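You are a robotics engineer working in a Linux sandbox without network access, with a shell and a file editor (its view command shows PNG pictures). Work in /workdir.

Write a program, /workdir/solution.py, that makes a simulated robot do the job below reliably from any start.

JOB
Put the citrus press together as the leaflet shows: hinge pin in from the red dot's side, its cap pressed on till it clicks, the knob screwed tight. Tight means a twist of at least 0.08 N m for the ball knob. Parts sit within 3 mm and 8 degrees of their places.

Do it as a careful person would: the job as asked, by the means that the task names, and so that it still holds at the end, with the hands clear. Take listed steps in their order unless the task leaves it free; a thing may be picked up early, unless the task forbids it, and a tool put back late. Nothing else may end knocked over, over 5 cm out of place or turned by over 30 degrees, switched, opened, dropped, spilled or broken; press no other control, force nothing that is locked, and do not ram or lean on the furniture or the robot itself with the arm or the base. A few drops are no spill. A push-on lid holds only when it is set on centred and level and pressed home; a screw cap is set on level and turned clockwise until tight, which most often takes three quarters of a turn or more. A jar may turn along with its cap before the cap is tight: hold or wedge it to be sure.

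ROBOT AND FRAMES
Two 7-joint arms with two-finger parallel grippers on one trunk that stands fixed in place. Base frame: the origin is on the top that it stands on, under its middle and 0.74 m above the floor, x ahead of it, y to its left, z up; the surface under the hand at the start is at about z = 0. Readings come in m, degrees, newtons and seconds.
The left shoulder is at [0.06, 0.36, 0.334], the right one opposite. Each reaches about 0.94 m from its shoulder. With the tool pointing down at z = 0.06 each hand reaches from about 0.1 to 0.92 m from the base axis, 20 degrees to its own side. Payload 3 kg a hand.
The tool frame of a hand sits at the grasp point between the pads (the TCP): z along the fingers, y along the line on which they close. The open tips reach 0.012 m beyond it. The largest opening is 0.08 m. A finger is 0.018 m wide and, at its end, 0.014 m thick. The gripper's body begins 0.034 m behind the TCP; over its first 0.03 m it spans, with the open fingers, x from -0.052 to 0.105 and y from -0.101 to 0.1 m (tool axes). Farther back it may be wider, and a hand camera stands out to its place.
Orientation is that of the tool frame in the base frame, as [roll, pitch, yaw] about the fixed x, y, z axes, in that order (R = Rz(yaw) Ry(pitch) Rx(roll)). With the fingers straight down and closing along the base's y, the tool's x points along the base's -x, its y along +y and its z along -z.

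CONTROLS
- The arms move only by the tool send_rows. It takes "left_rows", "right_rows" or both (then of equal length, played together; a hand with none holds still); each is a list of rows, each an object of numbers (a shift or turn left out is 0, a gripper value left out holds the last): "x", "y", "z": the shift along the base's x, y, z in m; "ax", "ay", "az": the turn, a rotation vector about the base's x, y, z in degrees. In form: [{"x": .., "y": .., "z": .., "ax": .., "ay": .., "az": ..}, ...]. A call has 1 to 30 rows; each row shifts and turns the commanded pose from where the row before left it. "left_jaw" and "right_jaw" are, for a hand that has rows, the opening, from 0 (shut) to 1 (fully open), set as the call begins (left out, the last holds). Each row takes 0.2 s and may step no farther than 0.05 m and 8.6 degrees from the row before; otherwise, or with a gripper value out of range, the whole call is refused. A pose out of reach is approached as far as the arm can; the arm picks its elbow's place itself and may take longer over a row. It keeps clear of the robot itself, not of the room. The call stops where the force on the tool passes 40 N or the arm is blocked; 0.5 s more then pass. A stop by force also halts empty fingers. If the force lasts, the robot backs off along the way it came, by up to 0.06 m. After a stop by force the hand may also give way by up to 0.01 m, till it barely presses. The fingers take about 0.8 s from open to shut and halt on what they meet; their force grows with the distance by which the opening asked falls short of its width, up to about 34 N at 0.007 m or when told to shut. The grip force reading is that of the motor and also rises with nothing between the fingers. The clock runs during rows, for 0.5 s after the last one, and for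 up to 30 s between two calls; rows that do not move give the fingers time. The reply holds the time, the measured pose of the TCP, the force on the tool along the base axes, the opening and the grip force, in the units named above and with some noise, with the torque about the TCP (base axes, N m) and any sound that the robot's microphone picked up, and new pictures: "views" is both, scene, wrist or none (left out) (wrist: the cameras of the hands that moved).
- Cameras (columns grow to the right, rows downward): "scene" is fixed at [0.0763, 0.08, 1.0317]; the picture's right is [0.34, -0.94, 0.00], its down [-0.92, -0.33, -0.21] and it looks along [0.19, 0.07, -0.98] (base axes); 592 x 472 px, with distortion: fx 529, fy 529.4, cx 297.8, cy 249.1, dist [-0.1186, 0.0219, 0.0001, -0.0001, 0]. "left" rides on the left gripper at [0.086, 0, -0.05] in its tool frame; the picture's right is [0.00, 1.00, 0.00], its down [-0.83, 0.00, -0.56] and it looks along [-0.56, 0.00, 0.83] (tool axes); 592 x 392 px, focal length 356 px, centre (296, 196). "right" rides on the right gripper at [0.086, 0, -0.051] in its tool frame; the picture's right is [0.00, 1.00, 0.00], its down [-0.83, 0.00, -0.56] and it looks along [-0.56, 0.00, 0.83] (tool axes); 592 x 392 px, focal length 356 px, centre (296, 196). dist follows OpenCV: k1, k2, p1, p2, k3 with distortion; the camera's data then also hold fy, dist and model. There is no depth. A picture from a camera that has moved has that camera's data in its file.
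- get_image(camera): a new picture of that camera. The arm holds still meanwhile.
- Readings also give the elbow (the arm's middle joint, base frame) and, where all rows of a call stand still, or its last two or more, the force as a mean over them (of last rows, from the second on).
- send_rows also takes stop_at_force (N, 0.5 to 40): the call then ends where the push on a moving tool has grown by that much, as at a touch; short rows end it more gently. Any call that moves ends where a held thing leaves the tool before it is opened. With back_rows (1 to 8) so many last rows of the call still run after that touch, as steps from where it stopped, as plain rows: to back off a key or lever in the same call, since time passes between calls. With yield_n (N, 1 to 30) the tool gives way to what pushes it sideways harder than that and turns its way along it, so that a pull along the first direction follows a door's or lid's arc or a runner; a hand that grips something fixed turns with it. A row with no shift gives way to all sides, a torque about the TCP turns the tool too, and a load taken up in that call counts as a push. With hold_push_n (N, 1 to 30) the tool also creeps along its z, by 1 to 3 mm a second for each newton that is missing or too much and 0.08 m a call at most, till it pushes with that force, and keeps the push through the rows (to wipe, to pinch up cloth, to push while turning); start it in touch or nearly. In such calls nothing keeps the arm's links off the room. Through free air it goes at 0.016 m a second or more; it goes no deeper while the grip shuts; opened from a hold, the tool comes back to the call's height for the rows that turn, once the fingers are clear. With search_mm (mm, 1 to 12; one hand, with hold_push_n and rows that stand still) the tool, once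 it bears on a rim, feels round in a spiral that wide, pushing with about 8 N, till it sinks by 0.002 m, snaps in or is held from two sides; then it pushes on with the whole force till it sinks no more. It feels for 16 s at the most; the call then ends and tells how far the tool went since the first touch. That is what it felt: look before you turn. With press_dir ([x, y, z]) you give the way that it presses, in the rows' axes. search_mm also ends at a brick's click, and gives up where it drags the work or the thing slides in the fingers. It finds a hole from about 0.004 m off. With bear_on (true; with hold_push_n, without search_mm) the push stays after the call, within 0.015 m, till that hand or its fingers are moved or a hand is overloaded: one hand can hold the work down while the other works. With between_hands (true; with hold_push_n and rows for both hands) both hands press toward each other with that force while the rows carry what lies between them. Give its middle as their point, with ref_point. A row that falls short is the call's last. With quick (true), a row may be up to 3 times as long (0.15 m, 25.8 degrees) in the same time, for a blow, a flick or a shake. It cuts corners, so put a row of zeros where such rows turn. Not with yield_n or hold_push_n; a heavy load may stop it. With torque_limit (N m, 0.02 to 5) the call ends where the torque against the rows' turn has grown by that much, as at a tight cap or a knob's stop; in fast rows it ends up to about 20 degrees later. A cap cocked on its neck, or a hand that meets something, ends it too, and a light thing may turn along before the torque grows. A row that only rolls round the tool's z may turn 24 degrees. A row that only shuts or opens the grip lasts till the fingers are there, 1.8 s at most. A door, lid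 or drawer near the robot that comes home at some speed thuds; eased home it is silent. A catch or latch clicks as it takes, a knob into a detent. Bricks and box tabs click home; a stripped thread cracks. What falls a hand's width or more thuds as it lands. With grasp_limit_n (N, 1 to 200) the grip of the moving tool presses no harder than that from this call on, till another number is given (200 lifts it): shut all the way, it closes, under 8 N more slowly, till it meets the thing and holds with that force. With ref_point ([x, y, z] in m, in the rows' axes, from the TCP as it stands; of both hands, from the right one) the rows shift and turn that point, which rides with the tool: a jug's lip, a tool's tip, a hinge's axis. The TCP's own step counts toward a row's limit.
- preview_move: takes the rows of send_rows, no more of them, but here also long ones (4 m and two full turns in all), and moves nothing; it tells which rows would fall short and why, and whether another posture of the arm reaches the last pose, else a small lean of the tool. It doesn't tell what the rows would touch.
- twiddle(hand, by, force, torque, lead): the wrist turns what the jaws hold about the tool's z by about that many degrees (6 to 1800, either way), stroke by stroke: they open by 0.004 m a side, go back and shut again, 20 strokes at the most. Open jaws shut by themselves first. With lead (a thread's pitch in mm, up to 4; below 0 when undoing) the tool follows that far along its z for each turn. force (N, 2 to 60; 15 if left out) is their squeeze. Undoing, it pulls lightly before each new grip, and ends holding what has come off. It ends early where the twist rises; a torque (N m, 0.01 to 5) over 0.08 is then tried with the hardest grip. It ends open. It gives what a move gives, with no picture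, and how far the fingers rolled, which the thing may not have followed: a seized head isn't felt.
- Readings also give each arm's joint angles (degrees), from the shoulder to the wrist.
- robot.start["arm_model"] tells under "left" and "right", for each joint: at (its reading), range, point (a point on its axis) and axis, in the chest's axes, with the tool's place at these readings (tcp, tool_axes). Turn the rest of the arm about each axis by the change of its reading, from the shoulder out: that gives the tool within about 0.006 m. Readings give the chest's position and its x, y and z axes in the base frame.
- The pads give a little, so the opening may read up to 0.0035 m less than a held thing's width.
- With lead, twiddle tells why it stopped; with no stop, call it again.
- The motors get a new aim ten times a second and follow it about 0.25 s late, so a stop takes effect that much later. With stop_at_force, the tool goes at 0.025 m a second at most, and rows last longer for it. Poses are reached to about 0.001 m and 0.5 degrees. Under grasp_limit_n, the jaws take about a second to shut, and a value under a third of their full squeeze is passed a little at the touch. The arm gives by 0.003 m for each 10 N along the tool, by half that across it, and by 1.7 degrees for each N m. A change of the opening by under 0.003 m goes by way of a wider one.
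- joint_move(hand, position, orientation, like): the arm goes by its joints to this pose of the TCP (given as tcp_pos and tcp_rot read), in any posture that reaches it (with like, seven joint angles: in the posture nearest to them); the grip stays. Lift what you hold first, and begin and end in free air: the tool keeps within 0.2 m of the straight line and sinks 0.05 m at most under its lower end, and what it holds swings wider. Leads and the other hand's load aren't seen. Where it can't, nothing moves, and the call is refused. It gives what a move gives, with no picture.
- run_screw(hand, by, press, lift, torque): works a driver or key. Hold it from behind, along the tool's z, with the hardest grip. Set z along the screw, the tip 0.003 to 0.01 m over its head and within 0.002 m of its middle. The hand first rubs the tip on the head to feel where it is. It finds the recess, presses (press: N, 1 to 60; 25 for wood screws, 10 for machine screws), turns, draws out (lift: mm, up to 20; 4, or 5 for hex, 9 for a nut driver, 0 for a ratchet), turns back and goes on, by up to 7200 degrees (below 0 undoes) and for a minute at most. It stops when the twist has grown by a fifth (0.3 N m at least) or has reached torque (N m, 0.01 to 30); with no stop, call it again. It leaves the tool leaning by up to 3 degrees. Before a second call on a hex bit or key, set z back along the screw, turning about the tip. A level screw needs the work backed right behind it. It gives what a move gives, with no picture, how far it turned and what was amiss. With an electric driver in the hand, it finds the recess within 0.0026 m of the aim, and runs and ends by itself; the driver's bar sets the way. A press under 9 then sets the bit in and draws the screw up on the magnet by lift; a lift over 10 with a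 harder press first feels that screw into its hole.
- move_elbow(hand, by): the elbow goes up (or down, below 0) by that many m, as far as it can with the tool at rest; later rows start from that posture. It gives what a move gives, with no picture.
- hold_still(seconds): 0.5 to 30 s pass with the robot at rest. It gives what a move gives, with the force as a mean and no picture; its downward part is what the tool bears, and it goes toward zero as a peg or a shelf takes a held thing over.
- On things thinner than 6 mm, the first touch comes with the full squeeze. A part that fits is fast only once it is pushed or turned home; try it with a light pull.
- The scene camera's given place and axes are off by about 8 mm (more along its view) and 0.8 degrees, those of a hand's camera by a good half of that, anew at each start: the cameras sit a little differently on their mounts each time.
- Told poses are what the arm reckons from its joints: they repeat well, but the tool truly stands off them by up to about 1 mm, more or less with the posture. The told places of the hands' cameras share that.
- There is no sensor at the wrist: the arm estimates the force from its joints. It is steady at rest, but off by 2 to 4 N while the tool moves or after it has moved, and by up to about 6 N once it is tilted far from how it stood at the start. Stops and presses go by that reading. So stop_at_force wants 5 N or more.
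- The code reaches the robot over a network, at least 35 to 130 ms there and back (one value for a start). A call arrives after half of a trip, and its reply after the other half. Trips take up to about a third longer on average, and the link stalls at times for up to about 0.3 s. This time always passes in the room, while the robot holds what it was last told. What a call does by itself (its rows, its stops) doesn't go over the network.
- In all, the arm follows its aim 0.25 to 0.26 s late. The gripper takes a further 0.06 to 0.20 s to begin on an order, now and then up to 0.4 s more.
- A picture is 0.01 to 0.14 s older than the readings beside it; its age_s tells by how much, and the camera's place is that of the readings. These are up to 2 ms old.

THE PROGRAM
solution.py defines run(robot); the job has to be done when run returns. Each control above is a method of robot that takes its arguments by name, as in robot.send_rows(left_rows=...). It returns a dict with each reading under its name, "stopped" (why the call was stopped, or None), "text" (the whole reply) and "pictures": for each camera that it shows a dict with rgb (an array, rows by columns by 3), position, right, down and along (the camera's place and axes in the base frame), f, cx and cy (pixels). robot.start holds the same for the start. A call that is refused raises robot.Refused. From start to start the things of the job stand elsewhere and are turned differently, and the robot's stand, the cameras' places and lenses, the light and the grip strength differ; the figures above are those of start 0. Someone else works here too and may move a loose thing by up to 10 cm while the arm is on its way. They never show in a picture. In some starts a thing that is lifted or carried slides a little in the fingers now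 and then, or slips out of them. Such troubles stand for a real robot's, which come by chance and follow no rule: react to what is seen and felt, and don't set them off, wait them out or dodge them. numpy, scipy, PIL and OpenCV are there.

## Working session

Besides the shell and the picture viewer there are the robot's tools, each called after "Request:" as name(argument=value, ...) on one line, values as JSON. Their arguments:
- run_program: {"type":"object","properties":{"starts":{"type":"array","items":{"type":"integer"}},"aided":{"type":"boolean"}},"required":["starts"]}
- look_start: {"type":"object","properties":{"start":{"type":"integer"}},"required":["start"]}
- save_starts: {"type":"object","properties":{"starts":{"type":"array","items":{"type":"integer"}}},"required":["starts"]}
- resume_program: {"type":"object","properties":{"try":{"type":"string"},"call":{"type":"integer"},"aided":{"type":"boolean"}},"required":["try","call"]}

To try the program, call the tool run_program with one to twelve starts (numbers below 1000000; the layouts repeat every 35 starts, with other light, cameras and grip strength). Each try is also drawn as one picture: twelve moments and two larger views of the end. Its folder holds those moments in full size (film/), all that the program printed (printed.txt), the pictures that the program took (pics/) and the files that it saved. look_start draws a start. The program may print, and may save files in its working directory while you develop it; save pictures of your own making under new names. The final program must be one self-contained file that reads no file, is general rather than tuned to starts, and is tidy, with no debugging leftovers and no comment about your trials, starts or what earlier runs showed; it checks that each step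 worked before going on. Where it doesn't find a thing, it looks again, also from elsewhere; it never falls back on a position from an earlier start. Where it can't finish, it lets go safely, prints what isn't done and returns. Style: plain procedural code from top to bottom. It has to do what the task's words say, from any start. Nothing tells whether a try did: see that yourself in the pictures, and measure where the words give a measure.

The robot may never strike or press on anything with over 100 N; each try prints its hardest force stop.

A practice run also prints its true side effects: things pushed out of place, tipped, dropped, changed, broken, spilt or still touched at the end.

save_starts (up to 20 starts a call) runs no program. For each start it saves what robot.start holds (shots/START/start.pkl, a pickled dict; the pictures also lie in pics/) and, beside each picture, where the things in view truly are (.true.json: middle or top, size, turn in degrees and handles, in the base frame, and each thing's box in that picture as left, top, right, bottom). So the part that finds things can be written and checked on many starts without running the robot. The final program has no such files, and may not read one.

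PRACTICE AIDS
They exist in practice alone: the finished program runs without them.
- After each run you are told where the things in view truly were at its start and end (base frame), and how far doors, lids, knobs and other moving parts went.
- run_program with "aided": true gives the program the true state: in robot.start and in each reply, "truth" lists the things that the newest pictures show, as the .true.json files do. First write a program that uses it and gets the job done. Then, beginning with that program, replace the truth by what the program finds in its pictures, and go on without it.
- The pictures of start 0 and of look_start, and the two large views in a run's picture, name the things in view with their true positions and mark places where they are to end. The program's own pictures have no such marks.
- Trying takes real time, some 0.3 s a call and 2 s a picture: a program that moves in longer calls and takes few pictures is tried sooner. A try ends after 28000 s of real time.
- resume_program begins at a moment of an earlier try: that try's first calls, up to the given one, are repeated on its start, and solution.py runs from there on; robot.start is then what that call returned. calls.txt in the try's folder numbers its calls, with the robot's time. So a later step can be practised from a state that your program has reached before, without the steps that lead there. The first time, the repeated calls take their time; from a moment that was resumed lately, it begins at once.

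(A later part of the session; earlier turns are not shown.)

```bash
cd /workdir/dev; cat src/c_kin.py src/d_plan.py
```

```text
# ---------------------------------------------------------------- the arms

SIDE = {"left": 1, "right": -1}
OTHER = {"left": "right", "right": "left"}
LINKS = [(0, 333, 0), (0, 0, -90), (0, 316, 90), (82.5, 0, 90), (-82.5, 384, -90), (0, 0, 90), (88, 0, 90)]
WRIST_TO_TCP = 207
# The joints' ranges, less what would stretch the arm out or turn its shoulder over.
LOW = np.array([-130, -70, -135, 36, -164, -33, -209.0])
HIGH = np.array([130, 99, 135, 174, 164, 179, 119.0])
# With the sixth joint under this, the wrist is nearly straight and moves by the joints tend to be refused.
STRAIGHT_WRIST = 8
# How much a turn of each joint moves the hand, against one of the shoulder.
SWEEP = np.array([1, 1, 1, 1, 0.6, 0.6, 0.3])
PARK = {"left": np.array([-78, -5, 0, 108, 0, 77, 0.0]), "right": np.array([-35, -22, 0, 122, 0, 80, 0.0])}
# Balls that cover the right arm, whose mirror image the left one is: joint frame, middle in that frame, radius.
ARM_BALLS = [(0, (0, -30, -85), 62), (1, (0, 0, 62), 68), (1, (0, 0, -62), 68), (1, (0, -85, 30), 62),
             (2, (0, 0, -210), 62), (2, (0, 0, -140), 60), (2, (0, 0, -70), 62), (3, (0, 0, 55), 62),
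             (3, (0, 0, -55), 62), (3, (-60, 70, 0), 58), (4, (0, 0, -270), 60), (4, (0, 10, -210), 58),
             (4, (0, 70, -140), 42), (4, (0, 85, -70), 42), (4, (0, 75, 0), 52), (5, (0, 0, 0), 56),
             (5, (45, 0, 0), 48), (6, (0, 0, -35), 50), (6, (0, 0, 20), 48)]
UPPER, LOWER = slice(0, 7), slice(12, None)
BALL_RADII = np.array([r for _, _, r in ARM_BALLS])


def turns(axis, angles):
    """Rotation matrices about the axis with that number; the angles are in radians."""
    i, j = (axis + 1) % 3, (axis + 2) % 3
    M = np.zeros(np.shape(angles) + (3, 3))
    M[..., axis, axis] = 1
    M[..., i, i] = M[..., j, j] = np.cos(angles)
    M[..., j, i] = np.sin(angles)
    M[..., i, j] = -M[..., j, i]
    return M


def joint_frames(hand, joints):
    """Origins and axes of the seven joints and of the tool, for each row of joint readings."""
    joints, s = np.atleast_2d(joints), -SIDE[hand]
    q = np.radians(joints * [s, 1, s, -1, s, -1, s] + [0, 0, 0, 0, 0, 180, 180])
    axes, origin, frames = np.tile(np.eye(3), (len(q), 1, 1)), np.array([60, -360 * s, 1.0]), []
    for i, (a, d, twist) in enumerate(LINKS):
        origin = origin + a * axes[:, :, 0]
        axes = axes @ turns(0, np.radians(twist))
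        origin = origin + d * axes[:, :, 2]
        axes = axes @ turns(2, q[:, i])
        frames.append((origin, axes))
    return frames + [(origin + WRIST_TO_TCP * axes[:, :, 2], axes)]


def tool_poses(hand, joints):
    return [pose(p, axes) for p, axes in zip(*joint_frames(hand, joints)[-1])]


def arm_balls(hand, joints):
    frames = joint_frames("right", joints)
    balls = np.stack([frames[i][0] + frames[i][1] @ np.array(p, float) for i, p, _ in ARM_BALLS], 1)
    return balls * [1, -SIDE[hand], 1]


def postures(hand, T):
    """All joint readings that reach a tool pose, with the last joint in steps of 3 degrees."""
    s, last = -SIDE[hand], np.arange(-207, 118, 3.0)
    R6 = T[:3, :3] @ turns(2, -np.radians(s * last + 180)) @ turns(0, -np.pi / 2)
    reach = np.array([60, -360 * s, 334]) - (T[:3, 3] - WRIST_TO_TCP * T[:3, 2] - 88 * R6[:, :, 0])
    upper, lower = np.hypot(82.5, 316), np.hypot(82.5, 384)
    bend = ((reach ** 2).sum(1) - upper ** 2 - lower ** 2) / (2 * upper * lower)
    q4 = -np.arccos(np.clip(bend, -1, 1)) - np.arctan2(82.5, 316) - np.arctan2(82.5, 384)
    v4 = np.array([82.5, -384, 0]) + turns(2, -q4) @ np.array([-82.5, -316, 0])
    v6 = np.einsum("nji,nj->ni", R6, reach)
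    swing = v4[:, 1] / np.hypot(v6[:, 0], v6[:, 1])
    possible, found = (abs(bend) < 1) & (abs(swing) < 1), []
    for wrist in (1, -1):
        q6 = np.arctan2(v6[:, 0], v6[:, 1]) + wrist * np.arccos(np.clip(swing, -1, 1))
        w = np.einsum("nij,nj->ni", turns(2, q6), v6)
        q5 = np.arctan2(v4[:, 0], v4[:, 2]) - np.arctan2(w[:, 0], w[:, 2])
        R3 = R6 @ turns(2, -q6) @ turns(1, -q5) @ turns(2, -q4) @ turns(0, -np.pi / 2)
        for e in (1, -1):
            q1, q3 = np.arctan2(e * R3[:, 1, 2], e * R3[:, 0, 2]), np.arctan2(e * R3[:, 2, 1], -e * R3[:, 2, 0])
            q2 = e * np.arccos(np.clip(R3[:, 2, 2], -1, 1))
            joints = (np.degrees(np.column_stack([s * q1, q2, s * q3, -q4, s * q5, np.pi - q6])) + 180) % 360 - 180
            joints = np.column_stack([joints, last])
            found.append(joints[possible & (joint_margin(joints) > 2)])
    return np.vstack(found)


def joint_margin(joints):
    return np.minimum(joints - LOW, HIGH - joints).min(-1)


# ---------------------------------------------------------------- room for the hand and the arm

def box(x0, x1, y0, y1, z0, z1):
    return (shift((x0 + x1) / 2, (y0 + y1) / 2, (z0 + z1) / 2),
            np.array([x1 - x0, y1 - y0, z1 - z0]) / 2, None)


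def tube(x, y, inner, outer, z0, z1):
    return shift(x, y, (z0 + z1) / 2), np.array([outer, outer, (z1 - z0) / 2]), inner


def ball(middle, radius):
    return shift(*middle), np.full(3, radius), -1


def placed(T, solids):
    return [(T @ middle, half, inner) for middle, half, inner in solids]


LEAFLET_SLOPE, LEAFLET_LENGTH = 60, 305
HULL = {
    "stand": [box(-55, 55, -76, 76, 0, 11), box(-17, 17, 39, 64, 0, 160), tube(0, RING_Y, 32, 40, 91, 100),
              box(-11, 11, 22, 40, 88, 99)],
    "cup": [tube(0, 0, 0, 28, 0, 62)],
    "funnel": [tube(0, 0, 0, 38, 0, 32), box(36, 64, -7, 7, 22, 31)],
    "reamer": [tube(0, 0, 0, 35, 0, 3), tube(0, 0, 0, 20, 0, 24), tube(0, 0, 0, 12, 0, 36)],
    "lever": [box(-8, 8, -95, 95, 36, 50), tube(0, DOME_Y, 0, 28, 0, 30), tube(0, STUD_Y, 0, 3, 40, 62)],
    "pin": [box(-27, 15, -3, 3, -3, 3), box(15, 27, -8, 8, -8, 8)],
    "cap": [box(-7, 7, -8, 8, -8, 8)],
    "knob": [ball((0, 0, 16), 14), tube(0, 0, 0, 9, 0, 6)],
    "rest": [box(-55, 55, -25, 25, 0, 7)],
}
TABLE = box(-400, 900, -1200, 1200, -400, 0)
WALL = box(215, 400, -1200, 1200, 0, 1200)
MAST = [tube(0, 0, 0, 52, 0, 120), box(-140, 74, -30, 30, 95, 150), box(-400, 22, -22, 22, 0, 1200)]
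BODY = [box(-20, 20, -102, 102, -103, -34), box(-53, -20, -18, 18, -80, -39),
        *placed(shift(92, 0, -64) @ spin(y=-34), [box(-14, 14, -14, 14, -14, 14)]),
        *placed(shift(30, 0, -95) @ spin(y=-24), [box(0, 55, -4, 4, -4, 4)]),
        tube(0, 0, 0, 45, -165, -105), box(-8, 8, -104, 104, -126, -103),
        *[placed(spin(z=turn), [box(40, 88, -22, 22, -146, -108)])[0] for turn in (135, -135)]]
HAND = BODY + [box(-10, 10, -45, 45, -34, 12)]


def arm_foot(hand):
    y = 360 * SIDE[hand]
    return [tube(60, y, 0, 68, 0, 330), box(-100, 60, y - 98, y + 98, 0, 120), tube(60, y, 0, 98, 0, 25)]


def arm_hull(hand, joints):
    balls = [ball(middle, radius + 22) for middle, radius in zip(arm_balls(hand, joints)[0], BALL_RADII)]
    return arm_foot(hand) + balls + placed(tool_poses(hand, joints)[0], HAND)


def leaflet_hull(T):
    """A leaflet on its easel with the wall behind it. Its frame lies in the middle of its lower edge."""
    board = placed(spin(y=-LEAFLET_SLOPE), [box(0, LEAFLET_LENGTH, -212, 212, -70, 2)])
    return placed(T, board + [box(100, 230, -212, 212, 0, 150)]) + placed(shift(T[0, 3]), [WALL])


def obstacles(without=()):
    solids = [TABLE] + MAST + job["boards"] + job["clutter"]
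    for name, T in job["at"].items():
        if name not in without:
            solids += placed(T, HULL[name])
    return solids


def clearance(points, solids, enough=60):
    """Distance of each point from the nearest solid, as far as it is under `enough`."""
    flat_points = points.reshape(-1, 3)
    least = np.full(len(flat_points), float(enough))
    low, high = flat_points.min(0) - enough, flat_points.max(0) + enough
    for T, half, inner in solids:
        span = abs(T[:3, :3]) @ half
        if (T[:3, 3] + span < low).any() or (T[:3, 3] - span > high).any():
            continue
        x, y, z = abs((flat_points - T[:3, 3]) @ T[:3, :3]).T
        if inner == -1:
            least = np.minimum(least, np.maximum(np.sqrt(x * x + y * y + z * z) - half[0], -1))
            continue
        if inner is None:
            a, b = x - half[0], y - half[1]
        else:
            r = np.hypot(x, y)
            a, b = r - half[0], inner - r if inner else -1 - r
        c = z - half[2]
        outside = np.sqrt(np.maximum(a, 0) ** 2 + np.maximum(b, 0) ** 2 + np.maximum(c, 0) ** 2)
        least = np.minimum(least, np.where(outside > 0, outside, -1))
    return least.reshape(points.shape[:-1])


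def cloud(solids, spacing=9):
    """Points on the outside of solids."""
    points = []
    for T, half, inner in solids:
        grid = np.stack(np.meshgrid(*[np.linspace(-1, 1, int(2 * h / spacing) + 2) for h in half]), -1).reshape(-1, 3)
        grid = grid[abs(grid).max(1) == 1]
        if inner is not None:
            grid[:, :2] *= (abs(grid[:, :2]).max(1) / (np.hypot(grid[:, 0], grid[:, 1]) + 1e-9))[:, None]
        points.append(apply(T, grid * half))
    return np.vstack(points)


FINGER = cloud([box(-9, 9, 0, 14, -6, 12), box(-9, 9, 6, 17, -13, -6), box(-9, 9, 9, 21, -21, -13),
                box(-10, 10, 11, 26, -34, -23)], 7)
GRIPPER = np.vstack([cloud(BODY[:4], 11), cloud(BODY[4:], 20)])
# The robot lets no row take the gripper's housing into the zones round the arms' feet.
HOUSING = cloud(BODY[:1], 25)
KEEP_OFF = [tube(60, 360 * side, 0, 104, 0, 330) for side in SIDE.values()]


def finger_points(gap):
    finger = FINGER + [0, gap / 2, 0]
    return np.vstack([finger, finger * [1, -1, 1]])


def hand_points(gap):
    return np.vstack([finger_points(gap), GRIPPER])


def room_along(path, points, solids, enough=30):
    poses = path[:1]
    for A, B in zip(path, path[1:]):
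        n = int(max(apart(A, B)[0] / 20, apart(A, B)[1] / 8)) + 1
        poses += [between(A, B, (i + 1) / n) for i in range(n)]
    return clearance(np.stack([apply(T, points) for T in poses]), solids, enough).min()


def arm_room(hand, joints, solids):
    """How far each posture keeps the arm from the solids, from itself and from the postures that have failed."""
    balls, (origin, axes) = arm_balls(hand, joints), joint_frames(hand, joints)[-1]
    folded = np.linalg.norm(balls[:, LOWER, None] - balls[:, None, UPPER], axis=3) - BALL_RADII[LOWER, None]
    rooms = [clearance(balls[:, 4:], solids, 130) - BALL_RADII[4:],
             clearance(balls[:, LOWER], arm_foot(hand), 130) - BALL_RADII[LOWER] - 10,
             clearance((balls[:, UPPER] - origin[:, None]) @ axes, HAND, 150) - BALL_RADII[UPPER] - 17,
             folded.min(1) - BALL_RADII[UPPER] - 10]
    rooms += [abs(joints - failed).max(1, keepdims=True) - 6 for failed in job["shunned"][hand]]
    return np.hstack(rooms).min(1)


def squeeze_cost(room, least, ample):
    """Nothing for ample room, more and more toward the least room that will do, endless under it."""
    return np.where(room < least, np.inf, np.maximum((ample - room) / (ample - least), 0) ** 2)


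def posture_cost(hand, joints, solids):
    elbow_height = joint_frames(hand, joints)[3][0][:, 2]
    return (4 * squeeze_cost(joint_margin(joints), 4, 20) + 3 * squeeze_cost(arm_room(hand, joints, solids), 8, 50)
            + (660 - elbow_height) / 250 + (joints[:, 2] / 130) ** 2 + (joints[:, 4] / 150) ** 2
            + np.clip((STRAIGHT_WRIST + 5 - joints[:, 5]) / 4, 0, 2.5))


def follow(hand, path, solids, bound, before):
    """Cost of the arm's best way along tool poses, and its first and last postures. A far `before` posture costs."""
    first = joints = postures(hand, path[0])[::2]
    cost = posture_cost(hand, joints, solids) if len(joints) else np.zeros(0)
    for T in path[1:]:
        options, good = postures(hand, T), cost < bound
        if not len(options) or not good.any():
            return np.inf, None, None
        first, joints, cost = first[good], joints[good], cost[good]
        nearest = options[((joints[:, None] - options) ** 2).sum(2).argmin(1)]
        jump, joints = abs(nearest - joints).max(1), nearest
        cost = np.maximum(cost, posture_cost(hand, joints, solids) + 3 * squeeze_cost(60 - jump, 15, 35))
    if before is not None:
        cost = cost + abs(first - before) @ SWEEP / 170
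    return (cost.min(), first[cost.argmin()], joints[cost.argmin()]) if len(first) else (np.inf, None, None)


def hand_cost(option, gap, without):
    path, fingers = option["path"], finger_points(gap)
    if min(apply(T, fingers)[:, 2].min() for T in path) < -1.5:
        return np.inf
    cost = 2 * squeeze_cost(room_along(path, HOUSING, KEEP_OFF), 5, 20)
    if cost < np.inf:
        cost += 4 * squeeze_cost(room_along(path, GRIPPER, obstacles(without)), 2, 16)
    if cost < np.inf:
        cost += 2 * squeeze_cost(room_along(path, fingers, obstacles(without)[1:]), 2, 12)
    if cost < np.inf and "load" in option:
        cost += 2 * squeeze_cost(room_along(path, option["load"], obstacles(without + job["mounted"])[1:]), 3, 16)
    return cost


def choose(hand, options, gap, without, bound=np.inf, other_posture=None):
    """The cheapest option. Each has a `path` of tool poses and a `cost`, and may name a `load` of points."""
    idle = arm_hull(OTHER[hand], PARK[OTHER[hand]] if other_posture is None else other_posture)
    solids, points, best = obstacles(without) + idle, hand_points(gap), None
    for option in options:
        if "hand_cost" not in option and option["cost"] < bound:
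            option["hand_cost"] = hand_cost(option, gap, without)
    for option in sorted(options, key=lambda o: o["cost"] + o.get("hand_cost", np.inf)):
        cost = option["cost"] + option.get("hand_cost", np.inf)
        if cost + 0.5 >= bound:
            break
        cost += 3 * squeeze_cost(room_along(option["path"], points, idle + arm_foot(hand), 50), 8, 45)
        if cost < bound:
            arm_cost, first, last = follow(hand, option["path"], solids, bound - cost, option.get("before"))
            if cost + arm_cost < bound:
                bound = cost + arm_cost
                best = dict(option, cost=bound, joints=first, last_joints=last, hand=hand)
    return best


def route(hand, start, goal, points, solids):
    """Postures that lead from one to another with the arm, and the points that ride on the tool, in free air."""
    def room(joints):
        origin, axes = joint_frames(hand, joints)[-1]
        riding = origin[:, None] + points @ axes.transpose(0, 2, 1)
        own = np.linalg.norm(riding[:, ::3, None] - arm_balls(hand, joints)[:, None, UPPER], axis=3) - BALL_RADII[UPPER]
        return np.min([clearance(riding, solids + arm_foot(hand), 40).min(1), own.min((1, 2)),
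                       arm_room(hand, joints, solids) + 22], 0)

    def free(a, b):
        steps = np.linspace(a, b, int(abs((b - a) * SWEEP).max() / 2.5) + 2)
        need = np.minimum(ample, (room_at_ends - 4 + 0.4 * abs((steps[:, None] - ends) * SWEEP).max(2)).min(1))
        return all((room(steps[i::4]) >= need[i::4]).all() for i in (2, 0, 1, 3) if len(steps) > i)

    def stray(joints, spread):
        """A posture near by: with the tool a little higher up, or with the joints turned at random."""
        T = shift(*chance.normal((0, 0, 3 * spread), 2 * spread)) @ tool_poses(hand, joints)[0]
        options = postures(hand, T @ spin(*chance.normal(0, spread / 2, 3)))
        if len(options) and chance.random() < 0.6:
            return options[abs(options - joints).sum(1).argmin()]
        return joints + chance.normal(0, spread, 7) - [0, spread, 0, 0, 0, 0, 0]

    def modest(via, slack):
        """Whether a posture keeps the tool about as low and as upright as it is at the ends."""
        heights, tilts = np.array([(T[2, 3], T[2, 2]) for T in tool_poses(hand, np.vstack([via, ends]))]).T
        return (joint_margin(via) > 6 and via[5] > STRAIGHT_WRIST - slack / 20
                and heights[0] < heights[1:].max() + 40 + slack / 2 and tilts[0] < tilts[1:].max() + 0.1 + slack / 600)

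    ends, ample = np.array([start, goal]), 35
    room_at_ends, ways = room(ends), ([[start]], [[goal]])
    if free(start, goal):
        return [start, goal]
    chance = job["chance"]
    for attempt in range(1400):
        side, ample = attempt % 2, 35 - attempt / 100
        way = ways[side][chance.integers(len(ways[side])) if attempt > 60 else 0]
        via = stray(way[-1], chance.uniform(8, 40))
        via += max(chance.uniform(-0.3, 0.4), 0) * (ends[1 - side] - via)
        if not modest(via, attempt) or not free(way[-1], via):
            continue
        ways[side].append(way + [via])
        for other in sorted(ways[1 - side], key=lambda w: abs((w[-1] - via) * SWEEP).sum())[:3]:
            if free(via, other[-1]):
                whole = way + [via] + other[::-1]
                return whole[::-1] if side else whole
    raise Trouble("no free way for the %s arm" % hand)
```

```bash
cd /workdir/dev; cat src/e_grasps.py
```

```text
# ---------------------------------------------------------------- how each part is taken and put

CAMERA = pose((86, 0, -50.3), np.column_stack([(0, 1, 0), (-0.827, 0, -0.562), (-0.562, 0, 0.827)]))
CAMERA[:3, :3] = Rotation.from_matrix(CAMERA[:3, :3]).as_matrix()
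ROUND = ("cup", "reamer", "knob")
AXIS = {"cup": 2, "reamer": 2, "knob": 2, "pin": 0, "cap": 0}
MIDDLE = {"stand": (0, 0, 70), "cup": (0, 0, 35), "funnel": (10, 0, 22), "reamer": (0, 0, 10), "lever": (0, 0, 45),
          "pin": (0, 0, 0), "cap": (0, 0, 0), "knob": (0, 0, 15)}
# The width that the fingers take hold of, and their opening before and after.
WIDTH = {"cup": 55, "funnel": 14, "reamer": 39, "lever": 15.6, "pin": 16, "cap": 15.6, "knob": 27}
OPENING = {"cup": 74, "funnel": 34, "reamer": 58, "lever": 36, "pin": 30, "cap": 30, "knob": 46}
# The way by which a part leaves its place, in the stand's frame, and how far it goes till it is free.
WAY_OUT = {"cup": (0, 0, 6), "funnel": (0, 0, 19), "reamer": (0, 0, 13), "lever": (0, 0, 17.5),
           "pin": (42, 0, 0), "cap": (-9, 0, 0), "knob": (0, 0, 13)}
# The knob is let go on its thread, the reamer just inside the funnel's rim, where the fingers still have room.
LET_GO = {"knob": 7, "reamer": 7.5}
# How each part is set down on the table, and by how much it may be turned about its y axis after a fall.
LYING = dict(dict.fromkeys(MIDDLE, shift()), pin=shift(z=6) @ spin(y=-6.9), cap=shift(z=7.9))
TUMBLED = {"cup": (88, 180), "funnel": (180,), "reamer": (133,), "lever": (126, -126), "pin": (90,), "cap": (90, -90),
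           "knob": (75, 105, 135, 180)}
# Holds for a part in any pose: middle, line on which the fingers close (none: any across its axis), width.
HOLDS = {"cup": [((0, 0, 36), None, 54)],
         "funnel": [((54, 0, 26.5), (0, 1, 0), 14), ((0, 0, 25), None, 76)],
         "reamer": [((0, 0, 11), None, 39), ((0, 0, 1.4), None, 69)],
         "lever": [*[((0, y, 47), (1, 0, 0), 15.6) for y in (14, -25, -55, 50, 72)], ((0, DOME_Y, 7), (0, 1, 0), 58)],
         "pin": [((21, 0, 0), None, 16), ((-2, 0, 0), None, 6), ((0, 0, 0), (1, 0, 0), 54)],
         "cap": [((0, 0, 0), None, 15.6), ((0, 0, 0), (1, 0, 0), 14)],
         "knob": [((0, 0, 15.9), None, 27)]}
# Holds on the stand's column: x, z, heading, tilt, opening, cost.
COLUMN_HOLDS = [(0, 137, 90, 0, 60, 0), (0, 137, 270, 0, 60, 0), (0, 134, 0, 0, 60, 1), (0, 134, 180, 0, 60, 1),
                (0, 110, 270, 60, 60, 2), (0, 105, 270, 45, 60, 2), (14, 131, 180, 60, 35, 0),
                (14, 131, 180, 75, 35, 1), (-14, 131, 0, 60, 35, 0), (-14, 131, 0, 75, 35, 1)]
# The cost under which a way is as good as any.
EASY = 6


def bottom(name, T):
    return apply(T, MESH[name]["points"])[:, 2].min()


def lean(name, T):
    """By how many degrees a part is turned out of the way in which it is set down."""
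    return abs(np.ptp(np.degrees(np.arccos(np.clip([P[2, AXIS.get(name, 2)] for P in (T, LYING[name])], -1, 1)))))


def on_rest(name):
    return name in ("pin", "cap") and name not in job["mounted"] + list(job["fallen"]) and job["at"][name][2, 3] > 15


def on_stand(name):
    return name in job["mounted"] or name in job["at"] and name != job["held"] and bottom(name, job["at"][name]) > 45


def lies_well(name):
    T = job["at"][name]
    return on_rest(name) or lean(name, T) < 7 and (bottom(name, T) < 2.5 or on_stand(name))


def lose(name, T):
    """Notes that a part is somewhere near a pose, and may lie any way round."""
    job["at"].pop(name, None)
    job["fallen"][name] = T[:2, 3]


def sag(tilt):
    """How much deeper the round corner of a tilted finger reaches than the tip of an upright one."""
    return 8.5 * np.cos(np.radians(tilt)) + 5.5 * np.sin(np.radians(abs(tilt))) - 8.5


def grasps(name, to_mount=True):
    """Tool poses in the part's frame, with what each is worth less than the best."""
    if name == "cup" and to_mount:
        return [(tool((-9, 0, 34), 0, 60), 0), (tool((-8, 0, 36), 0, 66), 0.3)]
    if name == "knob" and to_mount:
        return [(tool((0, 0, 18)), 0)]
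    if name == "cap" and not to_mount and on_rest(name):
        return [(spin(x=roll) @ tool((0, 0, 8.8 + 0.085 * tilt + 0.16 * abs(roll)), heading, tilt),
                 abs(roll) / 6 + tilt / 15) for roll in (0, -7, 7, -14, 14) for tilt in (0, 25) for heading in (0, 180)]
    found = []
    for tilt in (0, 15, 30, 45) if name in ROUND and to_mount else (0, 15, 30, 45, -15, -30):
        reach = 9 + 0.115 * abs(tilt)
        where = {"cup": (0, 0, 52), "funnel": (42 + reach, 0, 29), "reamer": (0, 0, 17.5), "lever": (0, 14, 50),
                 "pin": (16 + reach, 0, 5.2), "cap": (5 - reach, 0, 5.2), "knob": (0, 0, 18)}[name]
        heading = {"funnel": 180, "lever": 90, "pin": 180}.get(name, 0)
        cost = abs(tilt - 15 * (name in ("lever", "pin"))) / (15 if name == "cap" else 40) + (tilt < 0)
        found.append((raised(tool(where, heading, tilt), sag(tilt)), cost))
        if name not in ROUND and not to_mount:
            found.append((raised(tool(where, heading + 180, -tilt), sag(tilt)), cost + 0.5))
    if name == "cup":
        found += grasps(name)
    return [(G, cost) for G, cost in found if clearance((G @ CAMERA)[None, :3, 3], HULL[name])[0] > 37]


def raised(T, by):
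    return shift(z=by) @ T


def looking_at(T, point, distance, lowest):
    """A tool pose turned like T whose camera has the point in the middle, with the whole hand above `lowest`."""
    T, camera = pose(axes=T[:3, :3]), pose(axes=T[:3, :3]) @ CAMERA
    T[:3, 3] = point - camera[:3, 3] - distance * camera[:3, 2]
    return raised(T, max(0, lowest - apply(T, hand_points(0))[:, 2].min()))


def ways_to_take(name, T, grasp):
    """Paths to a part that stands on the table: a look, a pose over it and the grasp."""
    turns, options = [(np.eye(4), 0)], []
    if name in ROUND:
        turns = [(spin(z=turn), 0) for turn in range(0, 360, 15)]
    elif name == "pin" and on_rest(name):
        turns += [(spin(x=roll), 0.5) for roll in (-14, 14)]
    for turn, cost in turns:
        G = T @ turn @ grasp
        look = looking_at(G, apply(T, MIDDLE[name]), 210 if name == "lever" else 160, 80)
        options.append(dict(cost=cost, turn=turn, path=[look, raised(G, 55), G]))
    return options


def way_to_set_down(name, goal, grasp, cost=0):
    G = goal @ grasp
    return dict(cost=cost, goal=goal, path=[raised(G, 110), raised(G, 55), G],
                load=apply(inv(grasp), cloud(HULL[name])))


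def ways_to_set_down(name, spots, grasp):
    turns = range(0, 360, 15) if name in ROUND else [0]
    return [way_to_set_down(name, spot @ spin(z=turn), grasp) for spot in spots for turn in turns]


def over_table(G, width):
    """By how much a tool pose has to be raised for the hand to clear the table."""
    return max(0, 0.3 - apply(G, finger_points(width))[:, 2].min(), 5 - apply(G, GRIPPER)[:, 2].min())


def lays(name, grasp):
    """Poses in which a part that is held askew can be let go over the origin. A small lean rights itself."""
    found = []
    for tilt in range(-45, 66, 5):
        T = tool((0, 0, 0), 0, tilt) @ inv(grasp)
        T = shift(*-apply(T, MIDDLE[name])[:2], -bottom(name, T)) @ T
        fall = over_table(T @ grasp, 40)
        if fall < 14:
            found.append((lean(name, T) / 5 + 12 * (lean(name, T) > 28) + fall / 4 + abs(tilt) / 60, raised(T, fall)))
    return sorted(found, key=lambda each: each[0])[:5]


def ways_to_mount(name, grasp):
    """Paths that bring a held part to its place. `way` and `goal` are the part's poses in the stand's frame."""
    S, options = job["at"]["stand"], []
    out = np.array(WAY_OUT[name], float)
    if name == "cup":
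        turns = [(spin(z=90 + side), entry) for side in range(-90, 91, 10) for entry in (-20, 0, 20)
                 if abs(side + entry) <= 90]
    elif name in ROUND:
        turns = [(spin(z=turn), 0) for turn in range(0, 360, 15)]
    elif name in ("pin", "cap"):
        turns = [(spin(x=roll), roll / 2) for roll in range(-90, 91, 15)]
    else:
        turns = [(np.eye(4), 0)]
    for turn, slant in turns:
        goal = PLACE[name] @ turn
        if name == "cup":
            back = (goal @ spin(z=slant))[:3, 0]
            lean = goal @ shift(-26.5) @ spin(y=-6) @ shift(26.5) @ inv(goal)
            way = [shift(*-70 * back + (0, 0, 75)) @ lean, shift(*-70 * back + out) @ lean, shift(*out) @ lean,
                   shift(z=1)]
        elif name in ("pin", "cap"):
            outside = out + np.sign(out) * 12
            way = [shift(*outside + 55 * turn[:3, 2]), shift(*outside), shift(*np.sign(out) * 3)]
        else:
            way = [shift(z=max(55, 185 - goal[2, 3])), shift(*out), shift(z=LET_GO.get(name, 0.7))]
        way = [step @ goal for step in way]
        path = [S @ step @ grasp for step in way]
        if name in ("pin", "cap", "knob"):
            path.insert(0, looking_at(path[-1], apply(S @ goal, (0, 0, -15)), 190, 100))
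        else:
            path.insert(0, S @ shift(0, -75 * (name == "funnel"), 100 if name == "cup" else 20) @ way[0] @ grasp)
        if name == "knob":
            path += [path[-1] @ spin(z=-angle) for angle in (30, 60, 90)]
        options.append(dict(cost=abs(slant) / 50, goal=goal, way=way, path=path,
                            load=apply(inv(grasp), cloud(HULL[name]))))
    return options


def ways_to_push():
    """Paths by which shut fingers come to push on the head of the pin."""
    head, options = job["at"]["stand"] @ PLACE["pin"] @ shift(27), []
    for roll in range(-90, 91, 30):
        for heading, tilt in [(0, -20), (0, -45), (0, -70), (0, -87), (180, 45), (180, 70), (180, 87)]:
            G = head @ spin(x=roll) @ tool((0, 0, 0), heading, tilt)
            push = -head[:3, 0] @ G[:3, :3]
            G = G @ shift(*-4.3 * push - (4.4 * np.sign(round(push[0], 3)), 0, 7.9))
            path = [shift(*30 * head[:3, 0]) @ G @ shift(z=-55), shift(*14 * head[:3, 0]) @ G, G]
            options.append(dict(cost=abs(roll) / 200, path=path))
    return options


def choose_pair(hand, puts, bound):
    """The cheapest way to put the cap on while the other hand pushes on the pin."""
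    pushes, best = ways_to_push(), None
    puts = filter(None, [choose(hand, [put], WIDTH["cap"], ["cap"], bound) for put in puts])
    for put in sorted(puts, key=lambda put: put["cost"]):
        push = choose(OTHER[hand], pushes, 0, ["cap", "pin"], bound - put["cost"], put["last_joints"])
        if push:
            bound = put["cost"] + push["cost"]
            best = dict(put, cost=bound)
    return best


def choose_put(hand, name, puts, mounts, bound=np.inf):
    if name == "cap" and mounts:
        return choose_pair(hand, puts, bound)
    return choose(hand, puts, WIDTH[name] + 8, [name] + ["funnel"] * (name == "reamer" and mounts), bound)


def plan_transfer(name, sources, spots=None):
    """The best hand and grasp to take a part at one of the sources and to mount it, or to set it on a spot."""
    best, bound = None, np.inf
    for grasp, cost in grasps(name, not spots):
        takes = [dict(way, source=T) for T in sources for way in ways_to_take(name, T, grasp)]
        puts = ways_to_set_down(name, spots, grasp) if spots else ways_to_mount(name, grasp)
        for hand in SIDE:
            take = choose(hand, takes, OPENING[name], [name], bound - cost)
            if not take:
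                continue
            for put in puts:
                put["before"] = take["last_joints"]
            put = choose_put(hand, name, puts, not spots, bound - cost - take["cost"])
            if put:
                bound = cost + take["cost"] + put["cost"]
                best = dict(name=name, hand=hand, grasp=grasp, width=WIDTH[name], opening=OPENING[name], take=take,
                            put=put, cost=bound, mounts=not spots)
    return best


def free_spots(name):
    """Lists of poses in which a part could be set down on bare table, the best places first."""
    grid = np.stack(np.meshgrid(np.arange(75, 500, 15), np.arange(-360, 740, 15), [10]), -1).reshape(-1, 3)
    inside = np.minimum(grid[:, 1] - job["table"][0], job["table"][1] - grid[:, 1])
    solids = obstacles([name])[1:] + arm_foot("left") + arm_foot("right")
    room = np.minimum(clearance(grid, solids, 130), inside - 20) - abs(cloud(HULL[name])[:, :2]).max()
    worth = np.where(room > 12, room - 0.15 * np.linalg.norm(grid - job["at"][name][:3, 3], axis=1), -999)
    while worth.max() > -999:
        spot = grid[worth.argmax()]
        worth[np.linalg.norm(grid - spot, axis=1) < 75] = -999
        yield [flat(*spot[:2], yaw) @ LYING[name] for yaw in range(0, 1 if name in ROUND else 360, 30)]


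def plan_detour(name):
    """A way to set a part down elsewhere, so that it can be mounted from there. The cost is that of the mounting."""
    best = None
    for tries, poses in enumerate(free_spots(name)):
        if tries > (2 if best else 9):
            break
        for _ in range(3):
            second = plan_transfer(name, poses)
            if not second or best and second["cost"] > best["cost"] - 0.5:
                break
            first = plan_transfer(name, [job["at"][name]], [second["take"]["source"]])
            if first:
                best = dict(first, cost=second["cost"])
                break
            poses = [T for T in poses if T is not second["take"]["source"]]
    return best


def least_cost(name, mounts, bound):
    """What it costs to take a part up or to mount it with any hand and grasp, as far as that lies under the bound."""
    for grasp, cost in grasps(name, mounts):
        ways = ways_to_mount(name, grasp) if mounts else ways_to_take(name, job["at"][name], grasp)
        for hand in SIDE:
            if mounts:
                way = choose_put(hand, name, ways, True, bound - cost)
            else:
                way = choose(hand, ways, OPENING[name], [name], bound - cost)
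            bound = cost + way["cost"] if way else bound
            if bound < EASY:
                return bound
    return bound


def difficulty(names, bound):
    worst = 0
    for name in names:
        for mounts in (False, True):
            worst = max(worst, least_cost(name, mounts, bound)) if worst < bound else bound
    return worst


def move_stand(T):
    """What is on the stand goes along with it."""
    step = upright(T) @ inv(upright(job["at"]["stand"]))
    job["at"].update({name: step @ job["at"][name] for name in job["at"] if on_stand(name)})


def stand_places():
    """Poses to which the stand has a free way over the table: roomy ones before both arms first."""
    S = job["at"]["stand"]
    body = np.vstack([apply(inv(S) @ job["at"][name], cloud(HULL[name], 18)) for name in job["mounted"]])
    solids = obstacles(job["mounted"])[1:] + arm_foot("left") + arm_foot("right")
    steps = np.array([(x, y, turn) for x in range(-150, 151, 30) for y in range(-210, 211, 30)
                      for turn in range(-90, 91, 30) if job["table"][0] + 110 < S[1, 3] + y < job["table"][1] - 110])
    goals = [shift(x, y) @ S @ spin(z=turn) for x, y, turn in steps]
    room = clearance(np.stack([apply(T, body) for T in goals]), solids, 50).min(1)
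    off_middle = np.linalg.norm(S[:2, 3] + steps[:, :2] - (340, 90), axis=1)
    worth = np.where(room > 14, room - 0.2 * off_middle - 0.08 * np.linalg.norm(steps, axis=1), -999)
    least = min(14, room_along([S], body, solids) - 2)
    while worth.max() > -999:
        i = worth.argmax()
        worth[i] = -999
        if room_along([between(S, goals[i], share / 8) for share in range(9)], body, solids) > least:
            worth[np.linalg.norm((steps - steps[i]) * (1, 1, 1.7), axis=1) < 65] = -999
            yield goals[i]


def way_to_slide(goal):
    """The best hand and grasp to take the stand by its column and to slide it to a pose."""
    S, options = job["at"]["stand"], []
    for x, z, heading, tilt, opening, cost in COLUMN_HOLDS:
        grasp = tool((x, HINGE_Y, z), heading, tilt)
        G = S @ grasp
        approach = [looking_at(G, apply(S, MIDDLE["stand"]), 230, 200), G @ shift(z=-55), G]
        slide = [between(S, goal, share / 4) @ grasp for share in range(1, 5)] + [goal @ grasp @ shift(z=-55)]
        cost += hand_cost(dict(path=approach), opening, [])
        cost += hand_cost(dict(path=slide), opening, job["mounted"]) if cost < np.inf else 0
        options.append(dict(cost=cost, hand_cost=0, path=approach + slide, grasp=grasp, goal=goal, opening=opening))
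    ways = filter(None, [choose(hand, options, 60, job["mounted"], 14) for hand in SIDE])
    return min(ways, key=lambda way: way["cost"], default=None)


def plan_slide(names):
    """A way to slide the stand to where the named parts are easier to mount, if it is hard where it stands."""
    S, best, bound = job["at"]["stand"], None, difficulty(names, 20) - 2.5
    ways = filter(None, map(way_to_slide, stand_places()))
    for _ in range(16):
        way = next(ways, None) if bound > EASY else None
        if not way:
            break
        move_stand(way["goal"])
        cost = difficulty(names, bound)
        move_stand(S)
        if cost < bound:
            best, bound = way, cost - 1
    return best


def plan_clearing(name):
    """A way to slide the stand away from a part that it hems in."""
    def distance(T):
        return np.linalg.norm((T - job["at"][name])[:2, 3])

    near = distance(job["at"]["stand"])
    for way in map(way_to_slide, [T for T in stand_places() if near < 300 and distance(T) > near + 50]):
        if way:
            return way
    raise Trouble("the hands find no room to take the %s" % name)


def closing_lines(name, T, line):
    """The level or nearly level lines on which the fingers can close on a part."""
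    if line:
        lines = [T[:3, :3] @ line, -T[:3, :3] @ line]
    else:
        axis = T[:3, AXIS.get(name, 2)]
        level_line = np.cross(axis + (1e-3, 0, 0), (0, 0, 1))
        about = np.array([0, 0, 1]) if name == "knob" else axis
        lines = [apply(spin(*turn * about), level_line / np.linalg.norm(level_line)) for turn in range(0, 360, 15)]
    return [each for each in lines if abs(each[2]) < 0.6]


def ways_to_rescue(name, middle, line, width):
    """Paths to take a part by a hold. Each costs the more, the less upright the part can then be set down."""
    T, options = job["at"][name], []
    middle, own, points = apply(T, middle), placed(T, HULL[name]), hand_points(width + 8)
    for x, y, z in closing_lines(name, T, line):
        frame = pose(middle) @ spin(z=np.degrees(np.arctan2(x, -y))) @ spin(x=-np.degrees(np.arcsin(z)))
        for tilt, depth in [(tilt, depth) for tilt in (-42, -30, 0, 15, 30, 45, 60, 70) for depth in (3, 8)]:
            G = frame @ tool((0, 0, 0), 0, tilt) @ shift(z=-depth)
            G = raised(G, over_table(G, width + 20))
            across, _, along = apply(inv(G), middle)
            if abs(across) < 6.5 and along < 11 and room_along([raised(G, 55), G], points, own) > 0:
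                laying = min([cost for cost, _ in lays(name, inv(T) @ G)], default=np.inf)
                cost = laying + 6 * abs(z) + along / 8 + abs(tilt) / 60 + job["chance"].uniform(0, 2 * job["misses"])
                options.append(dict(cost=cost, turn=np.eye(4), path=[raised(G, 55) @ shift(z=-20), raised(G, 55), G]))
    return options


def plan_rescue(name):
    """The best hand and grasp to pick up a part that has tumbled or is hemmed in."""
    best, bound = None, np.inf
    for middle, line, width in HOLDS[name]:
        options, opening = ways_to_rescue(name, middle, line, width), min(width + 16, 80)
        for hand in SIDE:
            take = choose(hand, options, opening, [name], bound)
            if take:
                bound = take["cost"]
                best = dict(name=name, hand=hand, grasp=inv(job["at"][name]) @ take["path"][2], width=width,
                            opening=opening, take=take, put=None, cost=bound, mounts=False)
    return best


def plan_next(name):
    """The next transfer on the way to mounting a part."""
    if job["misses"] > 2 or not lies_well(name):
        return plan_rescue(name)
    direct = None if name == "cap" and on_rest(name) else plan_transfer(name, [job["at"][name]])
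    if direct and (direct["cost"] < 10 or name in job["set down"]):
        return direct
    detour = plan_detour(name)
    if direct and (not detour or detour["cost"] > direct["cost"] - 3):
        return direct
    return detour or plan_rescue(name)


def plan_put(name, mounts):
    """A new way for a part that is in the fingers already: to its place if it can, or else to a free spot."""
    hand, grasp = job["holder"], inv(job["in_hand"])
    best = choose_put(hand, name, ways_to_mount(name, grasp), True) if mounts else None
    if best:
        return dict(name=name, hand=hand, put=best, mounts=True)
    for tries, spots in enumerate(free_spots(name)):
        if best and tries > 2:
            break
        ways = [way_to_set_down(name, flat(*spots[0][:2, 3], heading) @ T, grasp, cost + job["chance"].uniform(0, 2))
                for cost, T in lays(name, grasp) for heading in range(0, 360, 30)]
        best = choose(hand, ways, gap(hand) + 13, [name], best["cost"] - 1 if best else np.inf) or best
    if not best:
        raise Trouble("there is no place to put the %s" % name)
    return dict(name=name, hand=hand, put=dict(best, unsure=True), mounts=False)
```

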